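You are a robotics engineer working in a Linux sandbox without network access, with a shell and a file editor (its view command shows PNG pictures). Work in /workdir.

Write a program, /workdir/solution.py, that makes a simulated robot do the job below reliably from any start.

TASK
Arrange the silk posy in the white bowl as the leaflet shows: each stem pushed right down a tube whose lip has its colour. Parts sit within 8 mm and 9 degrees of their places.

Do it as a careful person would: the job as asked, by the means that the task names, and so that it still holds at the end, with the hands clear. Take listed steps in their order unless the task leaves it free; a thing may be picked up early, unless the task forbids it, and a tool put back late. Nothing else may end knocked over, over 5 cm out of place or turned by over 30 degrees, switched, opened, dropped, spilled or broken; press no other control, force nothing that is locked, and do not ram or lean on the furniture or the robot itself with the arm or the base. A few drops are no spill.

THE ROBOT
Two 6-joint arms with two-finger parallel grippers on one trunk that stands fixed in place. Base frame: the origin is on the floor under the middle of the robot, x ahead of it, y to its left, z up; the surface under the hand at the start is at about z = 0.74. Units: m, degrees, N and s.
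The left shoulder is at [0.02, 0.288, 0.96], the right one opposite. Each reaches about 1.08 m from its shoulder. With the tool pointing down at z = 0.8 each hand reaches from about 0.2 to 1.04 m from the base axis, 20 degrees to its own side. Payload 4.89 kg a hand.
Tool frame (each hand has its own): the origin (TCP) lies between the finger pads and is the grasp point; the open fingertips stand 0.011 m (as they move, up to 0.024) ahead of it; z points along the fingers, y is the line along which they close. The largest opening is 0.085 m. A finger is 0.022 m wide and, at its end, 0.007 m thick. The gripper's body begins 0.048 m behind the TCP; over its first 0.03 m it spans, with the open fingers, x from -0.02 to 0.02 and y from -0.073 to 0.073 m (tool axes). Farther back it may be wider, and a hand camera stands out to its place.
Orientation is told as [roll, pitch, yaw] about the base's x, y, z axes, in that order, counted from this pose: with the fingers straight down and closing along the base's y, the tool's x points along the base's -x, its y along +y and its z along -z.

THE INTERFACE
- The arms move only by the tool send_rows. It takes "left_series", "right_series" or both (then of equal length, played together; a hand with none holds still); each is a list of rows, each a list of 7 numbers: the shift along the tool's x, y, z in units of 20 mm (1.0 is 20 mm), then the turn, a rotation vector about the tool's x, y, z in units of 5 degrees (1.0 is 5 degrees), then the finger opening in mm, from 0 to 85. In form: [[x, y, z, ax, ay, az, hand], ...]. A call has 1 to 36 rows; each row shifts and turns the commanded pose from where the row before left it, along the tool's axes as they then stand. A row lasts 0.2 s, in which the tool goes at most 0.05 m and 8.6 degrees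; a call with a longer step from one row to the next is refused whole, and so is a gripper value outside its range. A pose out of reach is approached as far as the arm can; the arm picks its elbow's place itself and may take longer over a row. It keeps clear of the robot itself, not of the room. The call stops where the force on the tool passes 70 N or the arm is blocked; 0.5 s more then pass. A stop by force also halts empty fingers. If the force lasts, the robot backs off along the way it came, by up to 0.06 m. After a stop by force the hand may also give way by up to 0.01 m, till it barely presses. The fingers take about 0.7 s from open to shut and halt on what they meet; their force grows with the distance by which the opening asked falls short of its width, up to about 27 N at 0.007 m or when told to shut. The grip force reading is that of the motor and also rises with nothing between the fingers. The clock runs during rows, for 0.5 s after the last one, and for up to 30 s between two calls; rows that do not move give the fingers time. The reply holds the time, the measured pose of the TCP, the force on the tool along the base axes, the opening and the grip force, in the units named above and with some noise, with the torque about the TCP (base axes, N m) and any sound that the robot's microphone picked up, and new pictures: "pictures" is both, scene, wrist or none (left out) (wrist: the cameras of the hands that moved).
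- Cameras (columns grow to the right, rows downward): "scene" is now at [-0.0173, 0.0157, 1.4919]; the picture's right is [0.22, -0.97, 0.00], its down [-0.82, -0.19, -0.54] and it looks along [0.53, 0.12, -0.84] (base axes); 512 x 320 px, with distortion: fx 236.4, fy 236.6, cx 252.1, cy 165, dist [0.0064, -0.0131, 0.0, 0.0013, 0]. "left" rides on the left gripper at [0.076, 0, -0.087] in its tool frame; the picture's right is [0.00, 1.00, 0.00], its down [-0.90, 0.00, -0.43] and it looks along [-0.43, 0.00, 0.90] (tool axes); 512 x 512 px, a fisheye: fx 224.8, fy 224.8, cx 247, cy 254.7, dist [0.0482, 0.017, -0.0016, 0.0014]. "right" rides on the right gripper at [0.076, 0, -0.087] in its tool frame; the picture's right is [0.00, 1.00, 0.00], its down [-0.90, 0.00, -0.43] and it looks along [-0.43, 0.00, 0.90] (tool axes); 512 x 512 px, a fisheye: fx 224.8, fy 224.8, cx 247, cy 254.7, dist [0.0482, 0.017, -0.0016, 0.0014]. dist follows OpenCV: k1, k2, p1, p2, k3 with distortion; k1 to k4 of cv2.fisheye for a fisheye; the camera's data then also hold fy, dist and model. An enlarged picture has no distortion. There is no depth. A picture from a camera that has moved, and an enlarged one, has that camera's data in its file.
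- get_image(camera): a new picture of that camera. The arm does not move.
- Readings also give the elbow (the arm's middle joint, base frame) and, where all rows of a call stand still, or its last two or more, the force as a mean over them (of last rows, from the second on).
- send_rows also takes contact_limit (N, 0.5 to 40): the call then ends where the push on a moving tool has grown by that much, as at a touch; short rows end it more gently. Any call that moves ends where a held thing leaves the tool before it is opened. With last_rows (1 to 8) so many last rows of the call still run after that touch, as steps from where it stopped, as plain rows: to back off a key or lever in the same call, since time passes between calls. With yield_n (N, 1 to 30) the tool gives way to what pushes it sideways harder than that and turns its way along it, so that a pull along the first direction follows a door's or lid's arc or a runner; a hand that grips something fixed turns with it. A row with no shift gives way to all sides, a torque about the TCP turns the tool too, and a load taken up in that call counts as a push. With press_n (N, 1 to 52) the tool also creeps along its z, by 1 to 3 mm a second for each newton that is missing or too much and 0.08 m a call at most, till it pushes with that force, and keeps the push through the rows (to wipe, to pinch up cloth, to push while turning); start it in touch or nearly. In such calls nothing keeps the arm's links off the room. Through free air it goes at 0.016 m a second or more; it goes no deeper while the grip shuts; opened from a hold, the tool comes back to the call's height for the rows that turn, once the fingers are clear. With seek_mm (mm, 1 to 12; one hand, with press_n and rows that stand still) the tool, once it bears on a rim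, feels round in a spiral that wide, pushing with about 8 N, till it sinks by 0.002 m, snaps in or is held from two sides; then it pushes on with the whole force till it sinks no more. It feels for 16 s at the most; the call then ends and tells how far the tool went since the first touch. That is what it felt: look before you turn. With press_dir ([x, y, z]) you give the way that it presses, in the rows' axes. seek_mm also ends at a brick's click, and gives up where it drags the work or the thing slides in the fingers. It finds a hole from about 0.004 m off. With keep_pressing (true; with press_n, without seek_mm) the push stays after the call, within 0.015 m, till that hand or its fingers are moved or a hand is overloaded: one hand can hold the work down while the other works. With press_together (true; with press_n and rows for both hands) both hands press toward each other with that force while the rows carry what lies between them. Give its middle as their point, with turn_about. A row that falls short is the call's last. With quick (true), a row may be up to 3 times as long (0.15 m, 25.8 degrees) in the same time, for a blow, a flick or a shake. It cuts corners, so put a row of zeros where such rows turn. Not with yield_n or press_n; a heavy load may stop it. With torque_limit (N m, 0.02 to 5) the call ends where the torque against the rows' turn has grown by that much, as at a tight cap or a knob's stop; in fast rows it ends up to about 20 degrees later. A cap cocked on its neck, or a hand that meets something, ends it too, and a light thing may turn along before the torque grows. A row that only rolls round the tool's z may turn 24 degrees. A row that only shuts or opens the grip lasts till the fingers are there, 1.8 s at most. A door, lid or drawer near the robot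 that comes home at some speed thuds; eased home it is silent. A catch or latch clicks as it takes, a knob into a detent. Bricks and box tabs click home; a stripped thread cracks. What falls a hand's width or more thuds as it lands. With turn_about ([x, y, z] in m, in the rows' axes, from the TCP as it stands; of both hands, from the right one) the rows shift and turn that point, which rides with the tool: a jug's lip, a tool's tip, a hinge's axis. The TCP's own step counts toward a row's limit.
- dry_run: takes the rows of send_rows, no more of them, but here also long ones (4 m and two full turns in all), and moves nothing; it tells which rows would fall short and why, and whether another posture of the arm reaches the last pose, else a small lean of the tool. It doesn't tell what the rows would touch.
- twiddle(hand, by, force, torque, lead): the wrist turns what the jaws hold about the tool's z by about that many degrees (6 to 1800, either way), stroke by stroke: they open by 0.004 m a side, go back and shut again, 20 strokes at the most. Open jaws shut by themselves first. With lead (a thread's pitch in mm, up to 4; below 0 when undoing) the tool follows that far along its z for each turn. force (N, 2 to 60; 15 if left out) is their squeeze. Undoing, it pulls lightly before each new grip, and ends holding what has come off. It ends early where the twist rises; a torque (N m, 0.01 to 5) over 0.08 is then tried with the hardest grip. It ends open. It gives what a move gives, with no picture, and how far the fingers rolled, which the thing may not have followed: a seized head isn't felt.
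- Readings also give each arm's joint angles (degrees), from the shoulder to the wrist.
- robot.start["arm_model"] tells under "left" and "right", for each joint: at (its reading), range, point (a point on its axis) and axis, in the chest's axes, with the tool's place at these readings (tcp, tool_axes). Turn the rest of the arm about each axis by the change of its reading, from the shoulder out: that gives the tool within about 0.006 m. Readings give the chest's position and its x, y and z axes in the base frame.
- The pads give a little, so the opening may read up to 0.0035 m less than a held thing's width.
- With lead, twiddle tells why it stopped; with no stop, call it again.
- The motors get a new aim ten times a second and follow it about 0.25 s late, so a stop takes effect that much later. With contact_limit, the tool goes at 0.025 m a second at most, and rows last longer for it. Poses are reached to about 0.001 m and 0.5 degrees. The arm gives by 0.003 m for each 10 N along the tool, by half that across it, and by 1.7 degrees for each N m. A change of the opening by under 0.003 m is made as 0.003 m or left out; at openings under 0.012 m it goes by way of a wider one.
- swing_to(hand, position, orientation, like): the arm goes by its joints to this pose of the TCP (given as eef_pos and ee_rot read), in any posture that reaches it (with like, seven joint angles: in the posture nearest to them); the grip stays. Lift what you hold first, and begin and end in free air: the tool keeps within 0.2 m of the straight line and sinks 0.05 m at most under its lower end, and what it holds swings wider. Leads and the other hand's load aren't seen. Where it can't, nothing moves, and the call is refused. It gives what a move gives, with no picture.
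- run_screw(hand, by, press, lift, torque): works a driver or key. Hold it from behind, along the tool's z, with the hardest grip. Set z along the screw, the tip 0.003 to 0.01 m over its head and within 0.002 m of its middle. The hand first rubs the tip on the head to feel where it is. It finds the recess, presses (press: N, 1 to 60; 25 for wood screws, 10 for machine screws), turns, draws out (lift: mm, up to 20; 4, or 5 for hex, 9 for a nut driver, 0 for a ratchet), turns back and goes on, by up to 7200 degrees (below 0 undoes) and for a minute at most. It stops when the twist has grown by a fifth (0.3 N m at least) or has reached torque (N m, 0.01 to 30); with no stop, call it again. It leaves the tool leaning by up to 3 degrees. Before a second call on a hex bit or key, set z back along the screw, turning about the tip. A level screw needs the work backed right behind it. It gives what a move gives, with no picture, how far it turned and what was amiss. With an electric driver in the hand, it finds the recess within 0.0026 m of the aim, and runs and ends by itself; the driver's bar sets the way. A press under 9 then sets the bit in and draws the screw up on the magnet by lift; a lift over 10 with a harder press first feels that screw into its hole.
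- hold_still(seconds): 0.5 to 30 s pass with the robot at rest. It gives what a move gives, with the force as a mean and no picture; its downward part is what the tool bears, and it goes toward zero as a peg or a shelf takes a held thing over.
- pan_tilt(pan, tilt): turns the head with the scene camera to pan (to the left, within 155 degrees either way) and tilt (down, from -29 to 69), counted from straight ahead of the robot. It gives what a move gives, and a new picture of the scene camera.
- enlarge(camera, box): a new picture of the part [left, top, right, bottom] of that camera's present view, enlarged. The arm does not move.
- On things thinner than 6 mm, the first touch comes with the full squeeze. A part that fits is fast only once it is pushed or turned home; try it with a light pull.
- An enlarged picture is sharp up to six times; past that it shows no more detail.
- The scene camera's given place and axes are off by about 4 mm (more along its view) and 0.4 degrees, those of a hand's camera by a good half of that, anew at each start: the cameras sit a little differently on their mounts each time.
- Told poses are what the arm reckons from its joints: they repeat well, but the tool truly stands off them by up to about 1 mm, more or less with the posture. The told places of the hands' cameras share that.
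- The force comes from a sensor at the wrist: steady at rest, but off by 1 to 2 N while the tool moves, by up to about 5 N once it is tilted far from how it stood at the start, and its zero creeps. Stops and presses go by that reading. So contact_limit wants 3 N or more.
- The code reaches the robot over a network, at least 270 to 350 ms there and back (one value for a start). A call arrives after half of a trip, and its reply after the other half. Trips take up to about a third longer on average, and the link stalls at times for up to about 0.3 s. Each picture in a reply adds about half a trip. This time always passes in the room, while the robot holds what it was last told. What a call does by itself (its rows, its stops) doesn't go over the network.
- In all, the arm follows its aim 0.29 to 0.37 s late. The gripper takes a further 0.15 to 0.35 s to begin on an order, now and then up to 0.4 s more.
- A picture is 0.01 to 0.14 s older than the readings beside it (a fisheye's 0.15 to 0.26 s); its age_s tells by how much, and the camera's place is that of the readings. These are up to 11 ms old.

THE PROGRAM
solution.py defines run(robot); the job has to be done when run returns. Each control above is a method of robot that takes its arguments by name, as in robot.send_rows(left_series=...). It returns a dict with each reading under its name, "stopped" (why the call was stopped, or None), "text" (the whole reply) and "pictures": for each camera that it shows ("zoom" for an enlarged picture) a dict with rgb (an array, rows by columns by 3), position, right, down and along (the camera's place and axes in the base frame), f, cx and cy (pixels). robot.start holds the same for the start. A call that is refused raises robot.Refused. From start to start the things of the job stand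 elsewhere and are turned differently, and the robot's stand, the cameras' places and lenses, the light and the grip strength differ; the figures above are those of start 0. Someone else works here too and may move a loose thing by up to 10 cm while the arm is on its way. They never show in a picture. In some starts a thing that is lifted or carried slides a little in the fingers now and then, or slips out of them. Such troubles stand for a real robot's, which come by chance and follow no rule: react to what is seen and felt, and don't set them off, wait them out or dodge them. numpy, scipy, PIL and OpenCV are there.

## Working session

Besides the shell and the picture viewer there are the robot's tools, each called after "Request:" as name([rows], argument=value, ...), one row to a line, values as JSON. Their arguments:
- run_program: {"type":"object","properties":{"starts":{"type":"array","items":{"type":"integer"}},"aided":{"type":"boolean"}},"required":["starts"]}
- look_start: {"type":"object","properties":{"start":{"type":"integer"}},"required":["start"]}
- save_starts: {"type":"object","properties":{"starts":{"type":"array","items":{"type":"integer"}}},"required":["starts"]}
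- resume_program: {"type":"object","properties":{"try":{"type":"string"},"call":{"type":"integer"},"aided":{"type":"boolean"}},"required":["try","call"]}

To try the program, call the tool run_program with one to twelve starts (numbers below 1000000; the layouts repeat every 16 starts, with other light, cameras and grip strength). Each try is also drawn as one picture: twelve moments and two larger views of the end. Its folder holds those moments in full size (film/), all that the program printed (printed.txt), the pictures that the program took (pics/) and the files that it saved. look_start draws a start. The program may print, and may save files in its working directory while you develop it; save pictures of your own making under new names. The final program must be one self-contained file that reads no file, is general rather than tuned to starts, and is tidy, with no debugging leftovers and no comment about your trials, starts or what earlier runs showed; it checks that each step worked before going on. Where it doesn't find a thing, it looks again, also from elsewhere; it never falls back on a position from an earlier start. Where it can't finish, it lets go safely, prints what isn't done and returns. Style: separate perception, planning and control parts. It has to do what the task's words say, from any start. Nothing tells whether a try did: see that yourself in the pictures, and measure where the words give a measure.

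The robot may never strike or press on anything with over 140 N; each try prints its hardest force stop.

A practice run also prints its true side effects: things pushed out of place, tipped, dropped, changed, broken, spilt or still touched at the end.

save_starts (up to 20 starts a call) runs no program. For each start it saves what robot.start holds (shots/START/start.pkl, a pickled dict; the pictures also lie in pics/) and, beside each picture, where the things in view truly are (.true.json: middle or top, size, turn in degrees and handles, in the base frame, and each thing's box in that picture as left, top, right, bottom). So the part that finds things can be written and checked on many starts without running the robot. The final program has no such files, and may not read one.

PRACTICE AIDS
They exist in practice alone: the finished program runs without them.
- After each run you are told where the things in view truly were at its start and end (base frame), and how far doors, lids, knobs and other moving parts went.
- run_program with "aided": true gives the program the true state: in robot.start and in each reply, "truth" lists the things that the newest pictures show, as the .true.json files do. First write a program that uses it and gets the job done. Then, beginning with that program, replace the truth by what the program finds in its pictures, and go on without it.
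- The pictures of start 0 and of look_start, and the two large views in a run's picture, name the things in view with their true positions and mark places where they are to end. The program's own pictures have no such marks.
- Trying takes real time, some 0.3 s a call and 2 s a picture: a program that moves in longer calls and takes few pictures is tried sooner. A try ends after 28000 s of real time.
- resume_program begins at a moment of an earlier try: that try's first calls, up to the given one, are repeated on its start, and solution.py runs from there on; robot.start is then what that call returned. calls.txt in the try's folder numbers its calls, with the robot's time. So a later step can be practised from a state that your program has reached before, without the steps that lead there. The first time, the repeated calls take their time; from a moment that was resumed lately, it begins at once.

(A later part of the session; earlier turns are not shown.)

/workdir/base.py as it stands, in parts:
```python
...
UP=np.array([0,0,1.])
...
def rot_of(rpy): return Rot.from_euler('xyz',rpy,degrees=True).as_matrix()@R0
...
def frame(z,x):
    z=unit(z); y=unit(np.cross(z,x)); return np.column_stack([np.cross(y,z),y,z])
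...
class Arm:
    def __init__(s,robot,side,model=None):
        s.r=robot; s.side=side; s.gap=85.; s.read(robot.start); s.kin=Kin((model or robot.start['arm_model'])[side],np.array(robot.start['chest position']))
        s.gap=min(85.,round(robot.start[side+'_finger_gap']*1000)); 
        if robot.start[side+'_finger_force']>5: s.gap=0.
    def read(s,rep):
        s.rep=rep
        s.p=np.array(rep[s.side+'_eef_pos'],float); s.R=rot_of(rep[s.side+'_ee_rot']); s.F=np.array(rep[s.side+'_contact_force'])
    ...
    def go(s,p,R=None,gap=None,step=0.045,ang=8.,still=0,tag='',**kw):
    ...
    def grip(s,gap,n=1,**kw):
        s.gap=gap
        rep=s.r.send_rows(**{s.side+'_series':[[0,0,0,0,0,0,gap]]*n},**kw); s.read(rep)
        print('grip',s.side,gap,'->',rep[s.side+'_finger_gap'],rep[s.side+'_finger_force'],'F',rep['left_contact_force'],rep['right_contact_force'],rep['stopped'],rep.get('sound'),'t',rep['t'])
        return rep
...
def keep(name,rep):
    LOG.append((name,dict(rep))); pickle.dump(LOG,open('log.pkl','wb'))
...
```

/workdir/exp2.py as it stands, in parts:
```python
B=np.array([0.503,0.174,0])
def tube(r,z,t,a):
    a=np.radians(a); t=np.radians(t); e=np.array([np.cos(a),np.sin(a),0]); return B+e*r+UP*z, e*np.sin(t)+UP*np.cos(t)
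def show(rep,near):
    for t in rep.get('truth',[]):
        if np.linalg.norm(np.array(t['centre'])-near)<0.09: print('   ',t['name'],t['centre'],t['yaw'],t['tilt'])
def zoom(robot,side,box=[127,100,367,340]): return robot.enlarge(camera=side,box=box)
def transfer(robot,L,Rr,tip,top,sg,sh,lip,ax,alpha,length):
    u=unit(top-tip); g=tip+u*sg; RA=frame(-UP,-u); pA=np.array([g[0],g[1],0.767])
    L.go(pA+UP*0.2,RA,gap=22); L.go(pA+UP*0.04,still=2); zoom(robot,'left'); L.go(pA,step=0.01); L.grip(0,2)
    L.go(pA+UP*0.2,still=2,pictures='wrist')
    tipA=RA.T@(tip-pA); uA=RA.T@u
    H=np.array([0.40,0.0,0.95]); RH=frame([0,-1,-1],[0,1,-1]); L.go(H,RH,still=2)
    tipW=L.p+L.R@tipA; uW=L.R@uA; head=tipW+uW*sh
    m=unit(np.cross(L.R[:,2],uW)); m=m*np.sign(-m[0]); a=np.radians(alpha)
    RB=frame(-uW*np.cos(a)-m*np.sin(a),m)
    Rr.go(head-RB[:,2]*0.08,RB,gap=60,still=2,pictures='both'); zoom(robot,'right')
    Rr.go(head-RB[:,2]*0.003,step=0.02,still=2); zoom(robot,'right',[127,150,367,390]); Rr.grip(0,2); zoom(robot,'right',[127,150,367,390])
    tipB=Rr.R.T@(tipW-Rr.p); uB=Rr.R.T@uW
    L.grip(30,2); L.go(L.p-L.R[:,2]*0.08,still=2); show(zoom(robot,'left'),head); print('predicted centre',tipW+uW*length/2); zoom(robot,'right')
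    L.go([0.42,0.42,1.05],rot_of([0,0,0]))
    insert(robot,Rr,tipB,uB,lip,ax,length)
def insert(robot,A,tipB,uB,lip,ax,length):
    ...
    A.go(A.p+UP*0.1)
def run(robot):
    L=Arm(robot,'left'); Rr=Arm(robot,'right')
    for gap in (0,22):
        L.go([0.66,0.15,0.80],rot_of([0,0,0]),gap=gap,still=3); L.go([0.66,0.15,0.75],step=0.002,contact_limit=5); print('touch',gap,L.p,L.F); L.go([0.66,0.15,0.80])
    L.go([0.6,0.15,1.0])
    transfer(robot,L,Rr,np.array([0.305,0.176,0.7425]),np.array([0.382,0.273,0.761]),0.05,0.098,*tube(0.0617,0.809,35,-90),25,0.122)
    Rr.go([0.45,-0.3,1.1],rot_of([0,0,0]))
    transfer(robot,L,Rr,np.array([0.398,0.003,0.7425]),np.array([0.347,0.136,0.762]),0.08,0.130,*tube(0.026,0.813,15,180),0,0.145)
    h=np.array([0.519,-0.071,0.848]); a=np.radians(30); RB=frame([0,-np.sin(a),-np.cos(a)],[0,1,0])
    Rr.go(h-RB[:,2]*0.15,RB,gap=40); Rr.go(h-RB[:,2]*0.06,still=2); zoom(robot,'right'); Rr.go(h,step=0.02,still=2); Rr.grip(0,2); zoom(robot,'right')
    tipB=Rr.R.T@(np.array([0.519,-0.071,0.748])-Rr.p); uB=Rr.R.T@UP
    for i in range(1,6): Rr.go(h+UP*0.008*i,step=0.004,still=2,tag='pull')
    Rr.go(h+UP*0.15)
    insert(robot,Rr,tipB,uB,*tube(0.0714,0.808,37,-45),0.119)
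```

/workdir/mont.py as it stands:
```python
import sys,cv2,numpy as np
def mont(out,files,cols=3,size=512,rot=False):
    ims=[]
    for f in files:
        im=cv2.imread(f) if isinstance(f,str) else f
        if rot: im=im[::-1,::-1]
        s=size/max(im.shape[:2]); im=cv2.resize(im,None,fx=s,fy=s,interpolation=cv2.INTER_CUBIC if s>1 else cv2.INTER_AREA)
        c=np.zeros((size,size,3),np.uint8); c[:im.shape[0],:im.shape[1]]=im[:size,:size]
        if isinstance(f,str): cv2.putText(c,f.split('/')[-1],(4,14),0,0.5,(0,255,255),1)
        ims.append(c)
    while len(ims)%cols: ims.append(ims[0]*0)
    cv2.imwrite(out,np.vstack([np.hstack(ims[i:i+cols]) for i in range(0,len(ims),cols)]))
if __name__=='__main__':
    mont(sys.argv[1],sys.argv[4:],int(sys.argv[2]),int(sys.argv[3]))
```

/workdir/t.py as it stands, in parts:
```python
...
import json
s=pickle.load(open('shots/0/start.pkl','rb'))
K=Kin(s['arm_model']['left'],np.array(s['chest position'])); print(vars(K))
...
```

Request:
run_program(starts=[0], aided=true)

```text
start 0: the program crashed; ended at 144 s after 68 calls; force stops 0; side effects: ps pink1 is still touched; picture: runs/004_start0/film.png
truly, at the start (base frame, m): posy bowl middle [0.503, 0.174, 0.779], turned -90.0 degrees; leaf sprig middle [0.344, 0.222, 0.75], turned 133.0 degrees; leaf sprig middle [0.577, -0.219, 0.775], turned -174.0 degrees; leaf sprig middle [0.35, 0.568, 0.75], turned 140.0 degrees; leaf sprig middle [0.557, -0.27, 0.75], turned 66.0 degrees; lavender stem middle [0.391, 0.394, 0.808], turned -90.0 degrees; lavender stem middle [0.419, -0.201, 0.808], turned -12.0 degrees; lavender stem middle [0.463, 0.544, 0.808], turned 90.0 degrees; lavender stem middle [0.519, -0.071, 0.808], turned 168.0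 degrees; cream rose middle [0.592, 0.315, 0.752], turned 35.0 degrees; cream rose middle [0.553, 0.035, 0.752], turned 71.0 degrees; cream rose middle [0.317, 0.518, 0.748], turned 43.0 degrees; cream rose middle [0.6, -0.154, 0.769], turned 144.0 degrees; pink rose middle [0.53, 0.662, 0.751], turned -92.0 degrees; pink rose middle [0.373, 0.067, 0.752], turned -159.0 degrees; pink rose middle [0.615, 0.42, 0.751], turned 55.0 degrees
truly, at the end (base frame, m): posy bowl middle [0.504, 0.177, 0.779], turned -88.0 degrees; leaf sprig middle [0.515, 0.095, 0.789], turned 124.0 degrees; leaf sprig middle [0.577, -0.219, 0.775], turned -174.0 degrees; leaf sprig middle [0.35, 0.568, 0.75], turned 140.0 degrees; leaf sprig middle [0.557, -0.27, 0.75], turned 66.0 degrees; lavender stem middle [0.391, 0.394, 0.808], turned -90.0 degrees; lavender stem middle [0.419, -0.201, 0.808], turned -12.0 degrees; lavender stem middle [0.463, 0.544, 0.808], turned 90.0 degrees; lavender stem middle [0.519, -0.071, 0.808], turned 168.0 degrees; cream rose middle [0.592, 0.315, 0.752], turned 35.0 degrees; cream rose middle [0.554, 0.038, 0.751], turned 71.0 degrees; cream rose middle [0.317, 0.518, 0.748], turned 43.0 degrees; cream rose middle [0.6, -0.154, 0.769], turned 144.0 degrees; pink rose middle [0.53, 0.662, 0.751], turned -92.0 degrees; pink rose middle [0.467, 0.175, 0.857], turned -179.0 degrees; pink rose middle [0.615, 0.42, 0.751], turned 55.0 degrees
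 [-0.8  0.4  1. ] deg [-0.1  0.   0.1] F [-0.9, 0.1, 0.6] gap 0.0396 26.6 q [50.4, 28.4, 0.0, 86.5, 125.2, 101.1, -130.6] t 133.6
    posy bowl [0.504, 0.177, 0.779] -88.0 0
    pink rose [0.456, 0.174, 0.892] -179.0 15
predicted centre [0.45512979 0.174      0.89462073]
ins0 right err mm [ 0.1  0.7 -0.2] deg [ 0.1 -0.3 -0.1] F [-0.4, 1.7, 0.1] gap 0.0396 26.4 q [50.0, 29.4, 0.0, 86.9, 126.5, 100.8, -131.0] t 136.6
     along 0.2 depth 0.3 , tilt: [12.9, 57.2]
ins1 right err mm [-0.1 -0.8  0.4] deg [-0.3 -0.1 -0.1] F [-0.4, 3.7, 0.2] gap 0.0396 26.9 q [49.8, 29.7, 0.0, 87.5, 127.7, 100.5, -131.4] t 138.3
     along 0.3 depth 7.6 , tilt: [12.9, 57.2]
ins2 right err mm [ 0.2  0.1 -0.6] deg [ 0.4 -0.   0.1] F [-0.3, 1.6, -0.5] gap 0.0396 26.6 q [49.7, 30.6, 0.0, 87.4, 128.0, 100.8, -131.3] t 140.2
     along -0.4 depth 16.6 , tilt: [12.9, 57.2]
ins3 right err mm [ 0.4 -0.2  0.5] deg [-0.2  0.  -0.1] F [-0.9, 2.5, 0.6] gap 0.0396 26.7 q [49.5, 31.1, 0.0, 87.8, 129.1, 100.6, -131.6] t 142.0
     along 0.8 depth 23.6 , tilt: [12.9, 57.2]
STOP stopped in row 4 (right hand): the force on the tool changed by as much as was asked; the commanded pose now lies on the row's line, as far along as the tool got
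ins4 right err mm [-1.4  0.2  8. ] deg [ 0.2 -0.   0.1] F [-0.6, 1.8, 1.1] gap 0.0396 26.4 q [49.6, 31.2, 0.0, 87.6, 128.9, 100.8, -131.4] t 143.6
Traceback (most recent call last):
  File "solution.py", line 118, in run
    transfer(robot,L,Rr,np.array([0.398,0.003,0.7425]),np.array([0.347,0.136,0.762]),0.08,0.130,*tube(0.026,0.813,15,180),0,0.145)
    ~~~~~~~~^^^^^^^^^^^^^^^^^^^^^^^^^^^^^^^^^^^^^^^^^^^^^^^^^^^^^^^^^^^^^^^^^^^^^^^^^^^^^^^^^^^^^^^^^^^^^^^^^^^^^^^^^^^^^^^^^^^^^^
  File "solution.py", line 100, in transfer
    insert(robot,Rr,tipB,uB,lip,ax,length)
    ~~~~~~^^^^^^^^^^^^^^^^^^^^^^^^^^^^^^^^
  File "solution.py", line 106, in insert
    rep=A.go(p-ax*(0.008*i),step=0.004,contact_limit=12,still=2,tag='ins%d'%i); print('     along',round(A.F@ax,1),'depth',round((p-A.p)@ax*1000,1),rep['text'][-150:].split('head pan')[1])
                                                                                                                                                    ~~~~~~~~~~~~~~~~~~~~~~~~~~~~~~~~~~~~^^^
IndexError: list index out of range
```

```bash
cd /workdir; sed -e 's/ q \[.*\]//' runs/004_start0/printed.txt | cut -c1-170 | head -84; ls runs/004_start0/pics/*.png | xargs -n1 basename | tr '\n' ' '
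```

```text
 left err mm [0.3 0.6 0.4] deg [-0.1 -0.2  0.1] F [0.1, 0.0, 0.0] gap 0.0 21.3 t 3.0
STOP stopped in row 21 (left hand): the force on the tool changed by as much as was asked; the commanded pose now lies on the row's line, as far along as the tool got
 left err mm [ 0.3  0.4 14.3] deg [0. 0. 0.] F [-0.4, 0.3, 0.9] gap 0.0 21.2 t 8.1
touch 0 [0.6603 0.1504 0.7643] [-0.4  0.3  0.9]
 left err mm [-1.   0.4 -0.3] deg [ 0.1  0.1 -0. ] F [-0.6, -0.1, -0.1] gap 0.0 20.8 t 9.2
 left err mm [ 0.4 -0.7 -0.3] deg [-0.  -0.1  0.1] F [0.0, 0.2, -0.6] gap 0.022 0.1 t 11.0
STOP stopped in row 20 (left hand): the force on the tool changed by as much as was asked; the commanded pose now lies on the row's line, as far along as the tool got
 left err mm [ 0.9 -1.1 14.6] deg [0. 0. 0.] F [0.0, 0.5, 1.2] gap 0.022 0.1 t 15.8
touch 22 [0.6609 0.1489 0.7646] [0.  0.5 1.2]
 left err mm [ 0.5 -0.4 -0.2] deg [0. 0. 0.] F [-0.4, 0.3, 0.0] gap 0.022 0.1 t 17.8
 left err mm [-1.5  0.4 -0.3] deg [0.  0.2 0. ] F [-0.7, 0.4, -0.9] gap 0.022 0.0 t 19.7
 left err mm [ 0.8 -0.8  0.3] deg [-0.1 -0.  -0.2] F [-0.3, -0.1, -0.3] gap 0.022 0.1 t 22.9
 left err mm [-0.3 -0.1  0.3] deg [0. 0. 0.] F [-0.3, -0.3, 0.3] gap 0.022 0.1 t 25.0
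 left err mm [ 0.1 -0.7 -0.6] deg [ 0.  -0.   0.1] F [-0.5, 0.3, 0.1] gap 0.022 0.1 t 27.4
grip left 0 -> 0.0044 22.9 F [-0.5, -0.2, -0.1] [-0.3, 1.0, 0.4] None None t 29.4
 left err mm [-0.6  1.   0.1] deg [0. 0. 0.] F [0.2, -0.5, -1.0] gap 0.0044 23.4 t 31.7
 left err mm [ 0.8 -0.3  0.2] deg [ 0.1  0.2 -0. ] F [2.3, 0.0, 1.6] gap 0.0044 23.3 t 37.5
 right err mm [-0.4 -0.1  0.4] deg [ 0.1 -0.1  0.1] F [0.3, 2.2, 0.5] gap 0.0605 0.1 t 40.6
 right err mm [ 0.8  0.3 -0.4] deg [0. 0. 0.] F [-0.2, 2.1, -0.6] gap 0.0605 0.0 t 43.6
grip right 0 -> 0.036 26.2 F [2.5, 0.5, -1.9] [-0.8, 2.8, 2.4] None None t 46.6
grip left 30 -> 0.03 0.1 F [2.9, 0.1, 0.8] [0.2, 2.8, -0.2] None None t 49.5
 left err mm [ 0.2 -0.6 -0.2] deg [0. 0. 0.] F [2.6, 0.0, 1.2] gap 0.03 0.2 t 51.2
    leaf sprig [0.403, -0.018, 0.948] -22.0 45
predicted centre [ 0.40081599 -0.01895011  0.9469739 ]
 left err mm [0.9 0.4 0.6] deg [-0.1 -0.1  0. ] F [0.1, 0.2, -0.8] gap 0.03 0.0 t 56.4
 right err mm [ 0.1 -0.  -0.7] deg [-0.4 -0.2  0.2] F [-0.2, 1.2, 0.6] gap 0.0345 26.0 t 59.7
 right err mm [ 0.4 -0.4 -0.2] deg [ 0.   0.1 -0.1] F [0.2, 0.8, 0.3] gap 0.0345 26.3 t 61.6
    posy bowl [0.503, 0.174, 0.779] -90.0 0
    leaf sprig [0.506, 0.067, 0.868] -126.0 36
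predicted centre [0.503      0.07042892 0.8687981 ]
ins0 right err mm [-0.2  0.1 -0.6] deg [-0.  -0.1 -0. ] F [-0.2, 1.0, 0.3] gap 0.0345 25.9 t 64.7
     along -0.3 depth 0.6 , tilt: [12.9, 57.2]
ins1 right err mm [ 0.2 -0.1  0.9] deg [0.  0.1 0. ] F [0.0, 1.1, 0.3] gap 0.0345 26.2 t 66.4
     along -0.4 depth 7.3 , tilt: [12.9, 57.2]
ins2 right err mm [ 0.  -0.1 -0.5] deg [-0.  -0.1 -0. ] F [0.3, 1.1, 1.2] gap 0.0345 26.0 t 68.3
     along 0.4 depth 16.4 , tilt: [12.9, 57.2]
ins3 right err mm [-0.1 -0.5  0.8] deg [0. 0. 0.] F [-0.2, 0.8, 1.3] gap 0.0345 26.1 t 70.0
     along 0.6 depth 23.1 , tilt: [12.9, 57.2]
ins4 right err mm [ 0.2  0.7 -0.1] deg [-0.1  0.2  0. ] F [0.9, 0.4, 1.6] gap 0.0345 26.5 t 72.0
     along 1.1 depth 32.4 , tilt: [12.9, 57.2]
ins5 right err mm [ 0.   0.2 -0.8] deg [ 0.1 -0.2 -0. ] F [-0.3, 0.6, 1.0] gap 0.0341 25.7 t 73.7
     along 0.5 depth 40.8 , tilt: [12.9, 57.2]
ins6 right err mm [ 0.  -0.8  1.2] deg [0.  0.1 0. ] F [-1.4, -2.2, 4.6] gap 0.0341 25.8 t 75.4
     along 5.0 depth 46.5 , tilt: [12.9, 57.2]
ins7 right err mm [ 0.1  0.9 -1.5] deg [-0.  -0.1 -0. ] F [-0.2, 0.8, 0.6] gap 0.0352 25.6 t 77.4
     along 0.0 depth 57.8 , tilt: [12.9, 57.2]
    posy bowl [0.504, 0.177, 0.779] -88.0 0
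    leaf sprig [0.508, 0.116, 0.822] -134.0 51
grip right 49.2 -> 0.0497 0.2 F [-0.2, 0.5, -0.3] [0.0, 0.9, 0.6] None None t 79.8
 right err mm [-0.6  0.1  0.2] deg [0. 0. 0.] F [-0.4, 0.7, 0.0] gap 0.0497 0.2 t 81.5
    posy bowl [0.504, 0.177, 0.779] -88.0 0
    leaf sprig [0.515, 0.095, 0.789] 124.0 134
 right err mm [ 0.1 -0.1  0.4] deg [0.  0.1 0. ] F [-0.1, 0.3, 0.8] gap 0.0497 0.1 t 83.9
 right err mm [-0.1 -0.2  0.4] deg [-0.2 -0.1  0. ] F [-0.2, 0.8, 0.2] gap 0.0497 0.2 t 87.5
 left err mm [-0.5 -0.3  0.3] deg [-0.2 -0.2  0.1] F [-0.5, 0.5, 0.5] gap 0.022 0.0 t 91.6
 left err mm [-0.  -0.1 -0.4] deg [0.2 0.1 0.1] F [-0.2, 0.4, 0.3] gap 0.022 0.0 t 93.8
 left err mm [ 0.3 -0.4  0.5] deg [0. 0. 0.] F [0.1, 0.9, -0.2] gap 0.022 0.1 t 96.0
grip left 0 -> 0.0044 23.6 F [0.1, 0.5, -0.5] [-0.6, 0.5, 0.5] None None t 98.0
 left err mm [-0.   0.4 -0. ] deg [0. 0. 0.] F [-0.3, 0.2, -0.6] gap 0.0044 23.5 t 100.3
 left err mm [-0.1 -0.2 -0.1] deg [ 0.1  0.  -0.2] F [2.6, 0.9, 1.4] gap 0.0044 23.3 t 108.3
 right err mm [-0.3 -0.4 -0.8] deg [0.5 0.1 0. ] F [-0.7, 2.3, 0.3] gap 0.0608 0.0 t 110.6
 right err mm [ 0.6  1.  -0.1] deg [0. 0. 0.] F [-0.3, 2.4, 0.7] gap 0.0608 0.0 t 113.6
grip right 0 -> 0.0396 26.2 F [3.3, 0.5, 1.9] [0.4, 2.3, 1.7] None None t 116.1
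grip left 30 -> 0.03 0.1 F [3.1, 0.8, 1.9] [-0.1, 2.3, 1.2] None None t 118.3
 left err mm [-0.1 -0.6  0. ] deg [0. 0. 0.] F [2.2, -0.1, 1.5] gap 0.03 0.1 t 120.1
    pink rose [0.399, -0.003, 0.931] 1.0 37
predicted centre [ 0.39991796 -0.00534385  0.93428374]
 left err mm [1.  0.4 1. ] deg [0.  0.  0.1] F [-0.7, 0.3, -0.8] gap 0.03 0.1 t 125.3
 right err mm [-0.2 -0.2 -0.4] deg [-0.2  0.2 -0.1] F [-0.2, -0.3, -0.4] gap 0.0396 26.8 t 131.7
 right err mm [-0.8  0.4  1. ] deg [-0.1  0.   0.1] F [-0.9, 0.1, 0.6] gap 0.0396 26.6 t 133.6
    posy bowl [0.504, 0.177, 0.779] -88.0 0
    pink rose [0.456, 0.174, 0.892] -179.0 15
predicted centre [0.45512979 0.174      0.89462073]
ins0 right err mm [ 0.1  0.7 -0.2] deg [ 0.1 -0.3 -0.1] F [-0.4, 1.7, 0.1] gap 0.0396 26.4 t 136.6
     along 0.2 depth 0.3 , tilt: [12.9, 57.2]
ins1 right err mm [-0.1 -0.8  0.4] deg [-0.3 -0.1 -0.1] F [-0.4, 3.7, 0.2] gap 0.0396 26.9 t 138.3
     along 0.3 depth 7.6 , tilt: [12.9, 57.2]
ins2 right err mm [ 0.2  0.1 -0.6] deg [ 0.4 -0.   0.1] F [-0.3, 1.6, -0.5] gap 0.0396 26.6 t 140.2
     along -0.4 depth 16.6 , tilt: [12.9, 57.2]
ins3 right err mm [ 0.4 -0.2  0.5] deg [-0.2  0.  -0.1] F [-0.9, 2.5, 0.6] gap 0.0396 26.7 t 142.0
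     along 0.8 depth 23.6 , tilt: [12.9, 57.2]
STOP stopped in row 4 (right hand): the force on the tool changed by as much as was asked; the commanded pose now lies on the row's line, as far along as the tool got
ins4 right err mm [-1.4  0.2  8. ] deg [ 0.2 -0.   0.1] F [-0.6, 1.8, 1.1] gap 0.0396 26.4 t 143.6
Traceback (most recent call last):
000_left.png 000_right.png 000_scene.png 013_zoom.png 017_left.png 020_right.png 020_scene.png 021_zoom.png 023_zoom.png 026_zoom.png 029_zoom.png 030_zoom.png 035_right.png 035_scene.png 036_zoom.png 047_zoom.png 050_right.png 050_scene.png 051_zoom.png 058_zoom.png 061_left.png 065_right.png 065_scene.png 066_zoom.png 068_zoom.png 070_zoom.png 074_zoom.png 075_zoom.png 079_right.png 079_scene.png 080_zoom.png 
```

```bash
cd /workdir && P=runs/004_start0/pics; python3 mont.py v/a.png 4 440 $P/{013_zoom,020_scene,021_zoom,026_zoom,029_zoom,030_zoom,036_zoom,047_zoom,051_zoom,068_zoom,070_zoom,074_zoom,075_zoom,079_scene,079_right,080_zoom}.png
```

```text
(no output)
```

View /workdir/v/a.png

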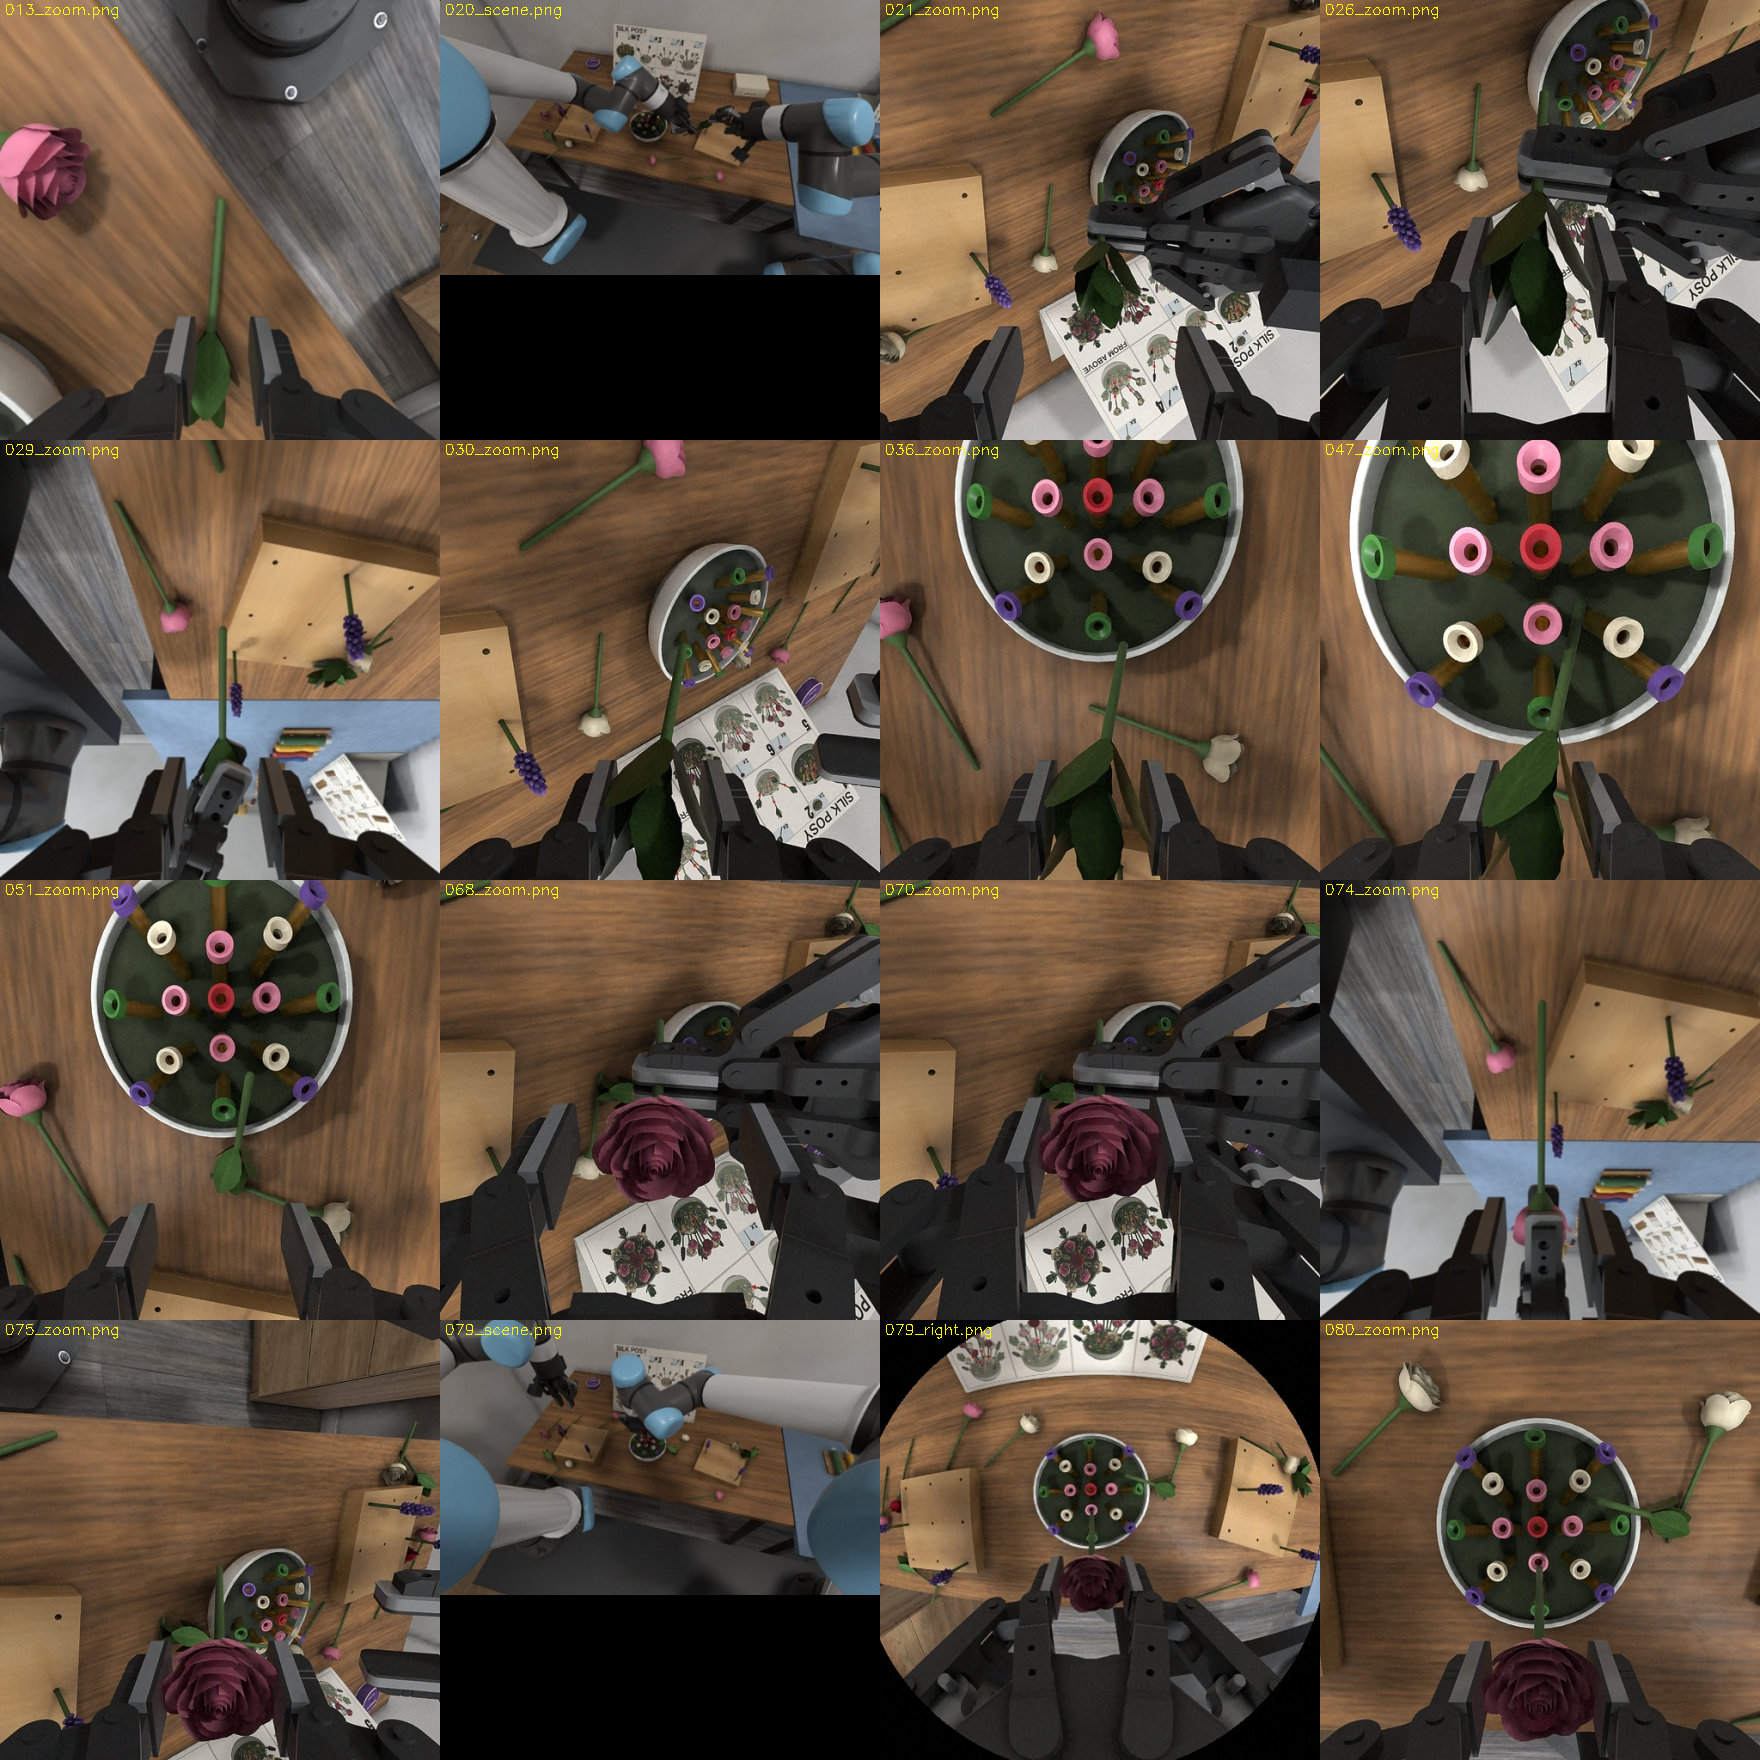

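```bash
cd /workdir && tail -3 runs/004_start0/calls.txt; python3 - <<'EOF'
import pickle,re
s=pickle.load(open('shots/0/start.pkl','rb'))
e=open('exp2.py').read().split('def run')[0].replace(""",rep['text'][-150:].split('head pan')[1])""",")").replace("B=np.array([0.503,0.174,0])","B=np.array([0.5038,0.1768,0])")
open('exp3.py','w').write('MODEL='+repr(s['arm_model'])+'\n'+e+'''
def run(robot):
    print(list(robot.start.keys())); print(robot.start['text'][:300])
    L=Arm(robot,'left',MODEL); Rr=Arm(robot,'right',MODEL)
    lip,ax=tube(0.026,0.813,15,182); p0=Rr.p.copy()
    for i in range(1,7):
        rep=Rr.go(p0-ax*0.002*i,step=0.002,still=3,tag='push'); print('   along',round(Rr.F@ax,1),'depth',round((p0-Rr.p)@ax*1000,1))
        if Rr.F@ax>24: break
    show(zoom(robot,'right'),lip)
    Rr.go(p0,still=2)
    Rr.grip(54,3); Rr.go(Rr.p-Rr.R[:,2]*0.07,still=2); show(zoom(robot,'right'),lip); Rr.go(Rr.p+UP*0.05)
    h=np.array([0.519,-0.071,0.848]); a=np.radians(30); RB=frame([0,-np.sin(a),-np.cos(a)],[0,1,0])
    Rr.go(h-RB[:,2]*0.18,RB,gap=40); Rr.go(h-RB[:,2]*0.06,still=2); zoom(robot,'right'); Rr.go(h,step=0.02,still=2); Rr.grip(0,2); show(zoom(robot,'right'),h)
    tipB=Rr.R.T@(np.array([0.519,-0.071,0.748])-Rr.p); uB=Rr.R.T@UP
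    for i in range(1,6): Rr.go(h+UP*0.008*i,step=0.004,still=2,tag='pull')
    show(zoom(robot,'right'),h)
    Rr.go(h+UP*0.15)
    insert(robot,Rr,tipB,uB,*tube(0.0714,0.808,37,-43),0.119)
    Rr.go([0.5,-0.25,1.08],rot_of([0,0,0]))
    L.go([0.5,0.25,1.1],frame([0,-1,-0.1],[0,0,-1]),gap=85,still=2)
    for gap in (0,22,40,55):
        Rr.go([0.5,-0.06,1.03],rot_of([0,0,90]),gap=gap,still=6); keep('g%d'%gap,robot.enlarge(camera='left',box=[147,100,347,300]))
    Rr.go([0.5,-0.06,1.03],rot_of([0,0,0]),gap=22,still=6); keep('s',robot.enlarge(camera='left',box=[147,100,347,300])); keep('s2',robot.get_image(camera='left'))
    Rr.go([0.5,-0.06,1.03],rot_of([0,0,-90]),gap=22,still=6); keep('t',robot.enlarge(camera='left',box=[147,100,347,300])); print(Rr.p)
''')
EOF
cat base.py exp3.py > solution.py
```

```text
66 140.2 s send_rows
67 142.0 s send_rows
68 143.6 s send_rows
```

Request:
resume_program(try="runs/004_start0", call=68, aided=true)

```text
start 0: the program ran to its end; ended at 244 s after 53 calls; force stops 0; side effects: none; picture: runs/005_start0/film.png
truly, at the start (base frame, m): posy bowl middle [0.503, 0.174, 0.779], turned -90.0 degrees; leaf sprig middle [0.344, 0.222, 0.75], turned 133.0 degrees; leaf sprig middle [0.577, -0.219, 0.775], turned -174.0 degrees; leaf sprig middle [0.35, 0.568, 0.75], turned 140.0 degrees; leaf sprig middle [0.557, -0.27, 0.75], turned 66.0 degrees; lavender stem middle [0.391, 0.394, 0.808], turned -90.0 degrees; lavender stem middle [0.419, -0.201, 0.808], turned -12.0 degrees; lavender stem middle [0.463, 0.544, 0.808], turned 90.0 degrees; lavender stem middle [0.519, -0.071, 0.808], turned 168.0 degrees; cream rose middle [0.592, 0.315, 0.752], turned 35.0 degrees; cream rose middle [0.553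, 0.035, 0.752], turned 71.0 degrees; cream rose middle [0.317, 0.518, 0.748], turned 43.0 degrees; cream rose middle [0.6, -0.154, 0.769], turned 144.0 degrees; pink rose middle [0.53, 0.662, 0.751], turned -92.0 degrees; pink rose middle [0.373, 0.067, 0.752], turned -159.0 degrees; pink rose middle [0.615, 0.42, 0.751], turned 55.0 degrees
truly, at the end (base frame, m): posy bowl middle [0.504, 0.177, 0.779], turned -88.0 degrees; leaf sprig middle [0.515, 0.095, 0.789], turned 124.0 degrees; leaf sprig middle [0.577, -0.219, 0.775], turned 171.0 degrees; leaf sprig middle [0.557, -0.27, 0.75], turned 66.0 degrees; lavender stem middle [0.391, 0.394, 0.808], turned -90.0 degrees; lavender stem middle [0.418, -0.202, 0.808], turned -12.0 degrees; lavender stem middle [0.463, 0.544, 0.808], turned 90.0 degrees; lavender stem middle [0.57, 0.114, 0.834], turned -140.0 degrees; cream rose middle [0.592, 0.315, 0.752], turned 35.0 degrees; cream rose middle [0.554, 0.038, 0.751], turned 71.0 degrees; cream rose middle [0.317, 0.518, 0.748], turned 43.0 degrees; cream rose middle [0.599, -0.154, 0.769], turned 144.0 degrees; pink rose middle [0.53, 0.662, 0.751], turned -92.0 degrees; pink rose middle [0.465, 0.175, 0.856], turned -171.0 degrees; pink rose middle [0.615, 0.42, 0.751], turned 55.0 degrees; pink rose middle [0.332, -0.091, 0.751], turned 16.0 degrees
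, 0.0, 74.4, 112.6, 82.9, 73.6] t 199.2
     along 0.8 depth 9.0
ins2 right err mm [ 0.3 -0.6  0.1] deg [ 0.1  0.1 -0. ] F [-0.1, 0.0, 0.4] gap 0.0152 27.1 q [31.2, 40.2, 0.0, 75.0, 113.5, 83.0, 74.0] t 200.9
     along 0.3 depth 15.6
ins3 right err mm [0.4 0.1 0.4] deg [ 0.1 -0.1 -0.1] F [-0.3, -1.2, 1.2] gap 0.0152 26.9 q [31.6, 40.6, 0.0, 75.1, 114.0, 83.0, 74.3] t 202.8
     along 1.3 depth 23.5
STOP stopped in row 5 (right hand): the force on the tool changed by as much as was asked; the commanded pose now lies on the row's line, as far along as the tool got
ins4 right err mm [ 1.8 -1.7  4. ] deg [-0.1  0.1  0.1] F [0.3, -0.5, 0.4] gap 0.0152 26.7 q [31.7, 40.7, 0.0, 75.5, 114.6, 83.0, 74.5] t 205.2
     along 0.7 depth 27.3
    posy bowl [0.504, 0.177, 0.779] -88.0 0
    leaf sprig [0.515, 0.095, 0.789] 124.0 134
    lavender stem [0.57, 0.115, 0.834] -144.0 38
grip right 29.2 -> 0.0289 0.1 F [-0.8, 0.3, -0.3] [0.1, 0.2, 0.3] None None t 207.6
 right err mm [-0.3  0.1 -0. ] deg [0. 0. 0.] F [-0.1, 0.4, 1.0] gap 0.0289 0.2 q [31.1, 37.1, 0.0, 70.8, 106.2, 83.0, 73.9] t 209.3
    posy bowl [0.504, 0.177, 0.779] -88.0 0
    leaf sprig [0.515, 0.095, 0.789] 124.0 134
    lavender stem [0.57, 0.114, 0.834] -140.0 39
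 right err mm [-0.1 -0.2  0. ] deg [0.1 0.1 0. ] F [-0.2, 0.8, 1.0] gap 0.0289 0.0 q [31.1, 34.1, 0.0, 60.8, 93.2, 83.1, 73.9] t 211.7
 right err mm [ 0.8 -0.2 -0.7] deg [-0.3  0.1 -0. ] F [-0.9, -0.4, -0.5] gap 0.0289 0.1 q [4.4, -4.7, 0.0, 103.9, 99.3, 89.7, 4.5] t 214.4
 left err mm [ 0.2 -0.4 -0.1] deg [-0.2 -0.  -0.1] F [3.5, 0.0, 2.3] gap 0.0852 0.0 q [-26.6, 6.0, 0.0, 108.2, 37.2, 27.1, -168.4] t 219.5
 right err mm [-0.7  0.1 -0.1] deg [ 0.5 -0.2  0. ] F [-0.3, 0.5, 0.5] gap 0.0 21.7 q [25.9, 10.4, 0.0, 95.2, 105.2, 90.4, -64.2] t 224.1
 right err mm [0.1 0.2 0. ] deg [-0.1  0.2  0. ] F [-0.2, -0.1, 0.3] gap 0.022 0.2 q [25.7, 10.1, 0.0, 95.7, 106.0, 90.0, -64.3] t 226.9
 right err mm [0.1 0.2 0. ] deg [-0.1  0.2  0. ] F [-0.2, 0.3, 0.4] gap 0.04 0.0 q [25.7, 10.1, 0.0, 95.7, 106.0, 90.0, -64.3] t 229.8
 right err mm [0.2 0.3 0. ] deg [-0.  -0.3 -0. ] F [-0.2, -0.6, 0.1] gap 0.0549 0.2 q [25.6, 10.4, 0.0, 95.2, 105.3, 89.9, -64.4] t 232.6
 right err mm [ 0.2 -0.3  0.3] deg [-0.3 -0.  -0.3] F [0.4, -0.1, 0.2] gap 0.022 0.0 q [25.5, 10.1, 0.0, 95.6, 105.8, 89.7, 25.2] t 237.7
 right err mm [ 0.4 -0.2  0. ] deg [ 0.1 -0.2  0.1] F [0.2, 0.1, 0.4] gap 0.022 0.1 q [25.6, 10.3, 0.0, 95.4, 105.5, 90.0, 115.7] t 243.3
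[ 0.5004 -0.0602  1.03  ]
```

```bash
cd /workdir && sed -e 's/ q \[.*\]//' runs/005_start0/printed.txt | cut -c1-150 | grep -v '^\(left\|right\)_' | head -48; cat > t.py <<'EOF'
from base import *
from mont import *
log=dict(pickle.load(open('runs/005_start0/log.pkl','rb')))
ims=[]
for k,yaw in [('g0',90),('g22',90),('g40',90),('g55',90),('s',0),('t',-90)]:
    d=log[k]['pictures']['zoom']; R=rot_of([0,0,yaw]); p=np.array([0.5,-0.06,1.03])
    # rectify onto the plane through the tool axis facing the camera
    s=3.0; u,v=np.meshgrid(np.arange(-100*s,100*s)/s/1000,np.arange(-40*s,170*s)[::-1]/s/1000)
    X=p+u[...,None]*np.array([1,0,0])+v[...,None]*UP-d['position']
    c=X@np.array([d['right'],d['down'],d['along']]).T
    im=cv2.remap(d['rgb'][...,::-1].copy(),(c[...,0]/c[...,2]*d['f']+d['cx']).astype('f4'),(c[...,1]/c[...,2]*d['f']+d['cy']).astype('f4'),cv2.INTER_CUBIC)
    im=(255*(im/255.)**0.55).astype(np.uint8)
    for a in range(-100,101,20): cv2.line(im,(int((a+100)*s),0),(int((a+100)*s),700),(0,200,255) if a==0 else (160,90,0),1); cv2.putText(im,str(a),(int((a+100)*s)+2,625),0,0.4,(0,0,255))
    for a in range(-40,171,20): cv2.line(im,(0,int((170-a)*s)),(700,int((170-a)*s)),(0,200,255) if a==0 else (160,90,0),1); cv2.putText(im,str(a),(2,int((170-a)*s)-2),0,0.4,(0,0,255))
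    ims.append(im); print(d['position'])
cv2.imwrite('v/a.png',np.vstack([np.hstack(ims[:3]),np.hstack(ims[3:])]))
EOF
python3 t.py
```

```text
['stopped', 'text', 't', 'left_eef_pos', 'left_ee_rot', 'left_contact_force', 'left_moment', 'left_finger_gap', 'left_finger_force', 'left_joint angle
t: 143.6
rig
push right err mm [-0.1  0.4  2. ] deg [0.2 0.1 0.1] F [-2.5, -0.2, 4.0] gap 0.0396 26.9 t 145.3
   along 4.5 depth 0.0
push right err mm [-0.6  0.4  3.9] deg [0.  0.2 0.1] F [-4.1, -0.8, 12.3] gap 0.0396 26.8 t 147.5
   along 12.9 depth 0.1
push right err mm [-1.1  0.5  4.6] deg [-0.4  0.2 -0.1] F [-5.9, 0.2, 20.7] gap 0.0396 27.3 t 149.6
   along 21.5 depth 1.3
push right err mm [ 1.6 -1.3 -9.6] deg [ 0.3 -0.4 -0. ] F [-1.4, 1.2, 2.4] gap 0.0432 16.7 t 152.0
   along 2.7 depth 17.7
push right err mm [ 1.  -0.9 -1.9] deg [ 0.1 -0.1  0. ] F [-0.9, -0.4, -1.6] gap 0.0428 16.3 t 154.3
   along -1.3 depth 12.1
push right err mm [-0.6 -0.4  0.2] deg [-0.   0.1 -0. ] F [-0.2, -0.5, -1.4] gap 0.0428 16.2 t 156.0
   along -1.3 depth 11.7
    posy bowl [0.504, 0.177, 0.779] -88.0 0
    pink rose [0.465, 0.175, 0.863] -176.0 16
 right err mm [-0.2  0.4  0.6] deg [-0.1 -0.  -0. ] F [0.0, -0.5, -0.5] gap 0.0428 16.7 t 158.1
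grip right 54 -> 0.0543 0.0 F [-0.8, -0.1, -0.3] [-0.5, -0.5, 0.1] None None t 160.0
 right err mm [ 0.1 -0.1 -0.6] deg [0. 0. 0.] F [-0.4, 0.8, 0.5] gap 0.0543 0.1 t 161.7
    posy bowl [0.504, 0.177, 0.779] -88.0 0
    pink rose [0.465, 0.175, 0.856] -171.0 18
 right err mm [0.  0.3 0.5] deg [0. 0. 0.] F [-0.9, 0.6, 0.2] gap 0.0543 0.0 t 163.6
 right err mm [ 0.6 -0.7 -0.9] deg [-0.4  0.1  0.2] F [-0.2, -1.8, 0.1] gap 0.0404 0.0 t 171.4
 right err mm [-0.4  0.1  1. ] deg [ 0.  -0.  -0.1] F [-0.3, -1.8, 0.3] gap 0.0404 0.1 t 173.4
 right err mm [ 0.2  0.  -0.3] deg [0. 0. 0.] F [0.0, -1.3, 0.4] gap 0.0404 0.0 t 176.0
grip right 0 -> 0.0152 26.5 F [-0.8, -0.2, -0.3] [1.5, -1.7, 0.3] None None t 177.9
    lavender stem [0.519, -0.071, 0.808] 167.0 0
pull right err mm [ 0.2  0.  -0.4] deg [-0.  -0.2 -0. ] F [0.1, -2.4, 0.4] gap 0.0152 26.6 t 180.4
pull right err mm [-0.1 -0.1  0. ] deg [0. 0. 0.] F [-1.0, -1.5, -0.5] gap 0.0152 26.7 t 182.3
pull right err mm [-0.1  0.   0.6] deg [0. 0. 0.] F [0.0, -2.0, -0.6] gap 0.0152 26.8 t 184.2
pull right err mm [-0.3  0.  -0.1] deg [0. 0. 0.] F [-0.4, -2.2, -0.4] gap 0.0152 26.8 t 186.0
pull right err mm [-0.1 -0.1 -0.3] deg [0. 0. 0.] F [-0.6, -2.0, 0.2] gap 0.0152 26.8 t 187.9
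    lavender stem [0.519, -0.071, 0.847] 167.0 0
 right err mm [ 0.2  0.4 -0.3] deg [-0.  -0.1  0. ] F [-0.5, -1.9, -0.3] gap 0.0152 26.8 t 190.0
 right err mm [0.3 0.3 0.2] deg [ 0.1  0.2 -0.2] F [-0.1, 0.2, 0.1] gap 0.0152 27.1 t 192.5
 right err mm [-0.5 -0.9 -0.8] deg [0.  0.  0.1] F [0.5, 0.7, 0.3] gap 0.0152 26.8 t 194.4
    posy bowl [0.504, 0.177, 0.779] -88.0 0
    leaf sprig [0.515, 0.095, 0.789] 124.0 134
    lavender stem [0.587, 0.098, 0.865] -143.0 37
predicted centre [0.58748864 0.09875908 0.86510244]
ins0 right err mm [0.1 0.3 0.9] deg [ 0.  -0.1 -0. ] F [0.2, 0.1, 2.2] gap 0.0152 26.6 t 197.2
     along 1.8 depth -0.6
ins1 right err mm [-0.4  0.2 -0.9] deg [0. 0. 0.] F [-0.6, 0.4, 1.5] gap 0.0152 26.3 t 199.2
     along 0.8 depth 9.0
ins2 right err mm [ 0.3 -0.6  0.1] deg [ 0.1  0.1 -0. ] F [-0.1, 0.0, 0.4] gap 0.0152 27.1 t 200.9
     along 0.3 depth 15.6
ins3 right err mm [0.4 0.1 0.4] deg [ 0.1 -0.1 -0.1] F [-0.3, -1.2, 1.2] gap 0.0152 26.9 t 202.8
[0.4998 0.3441 1.0338]
[0.4998 0.3441 1.0338]
[0.4998 0.344  1.0338]
[0.4998 0.344  1.0338]
[0.4998 0.3441 1.0338]
[0.4998 0.344  1.0338]
```

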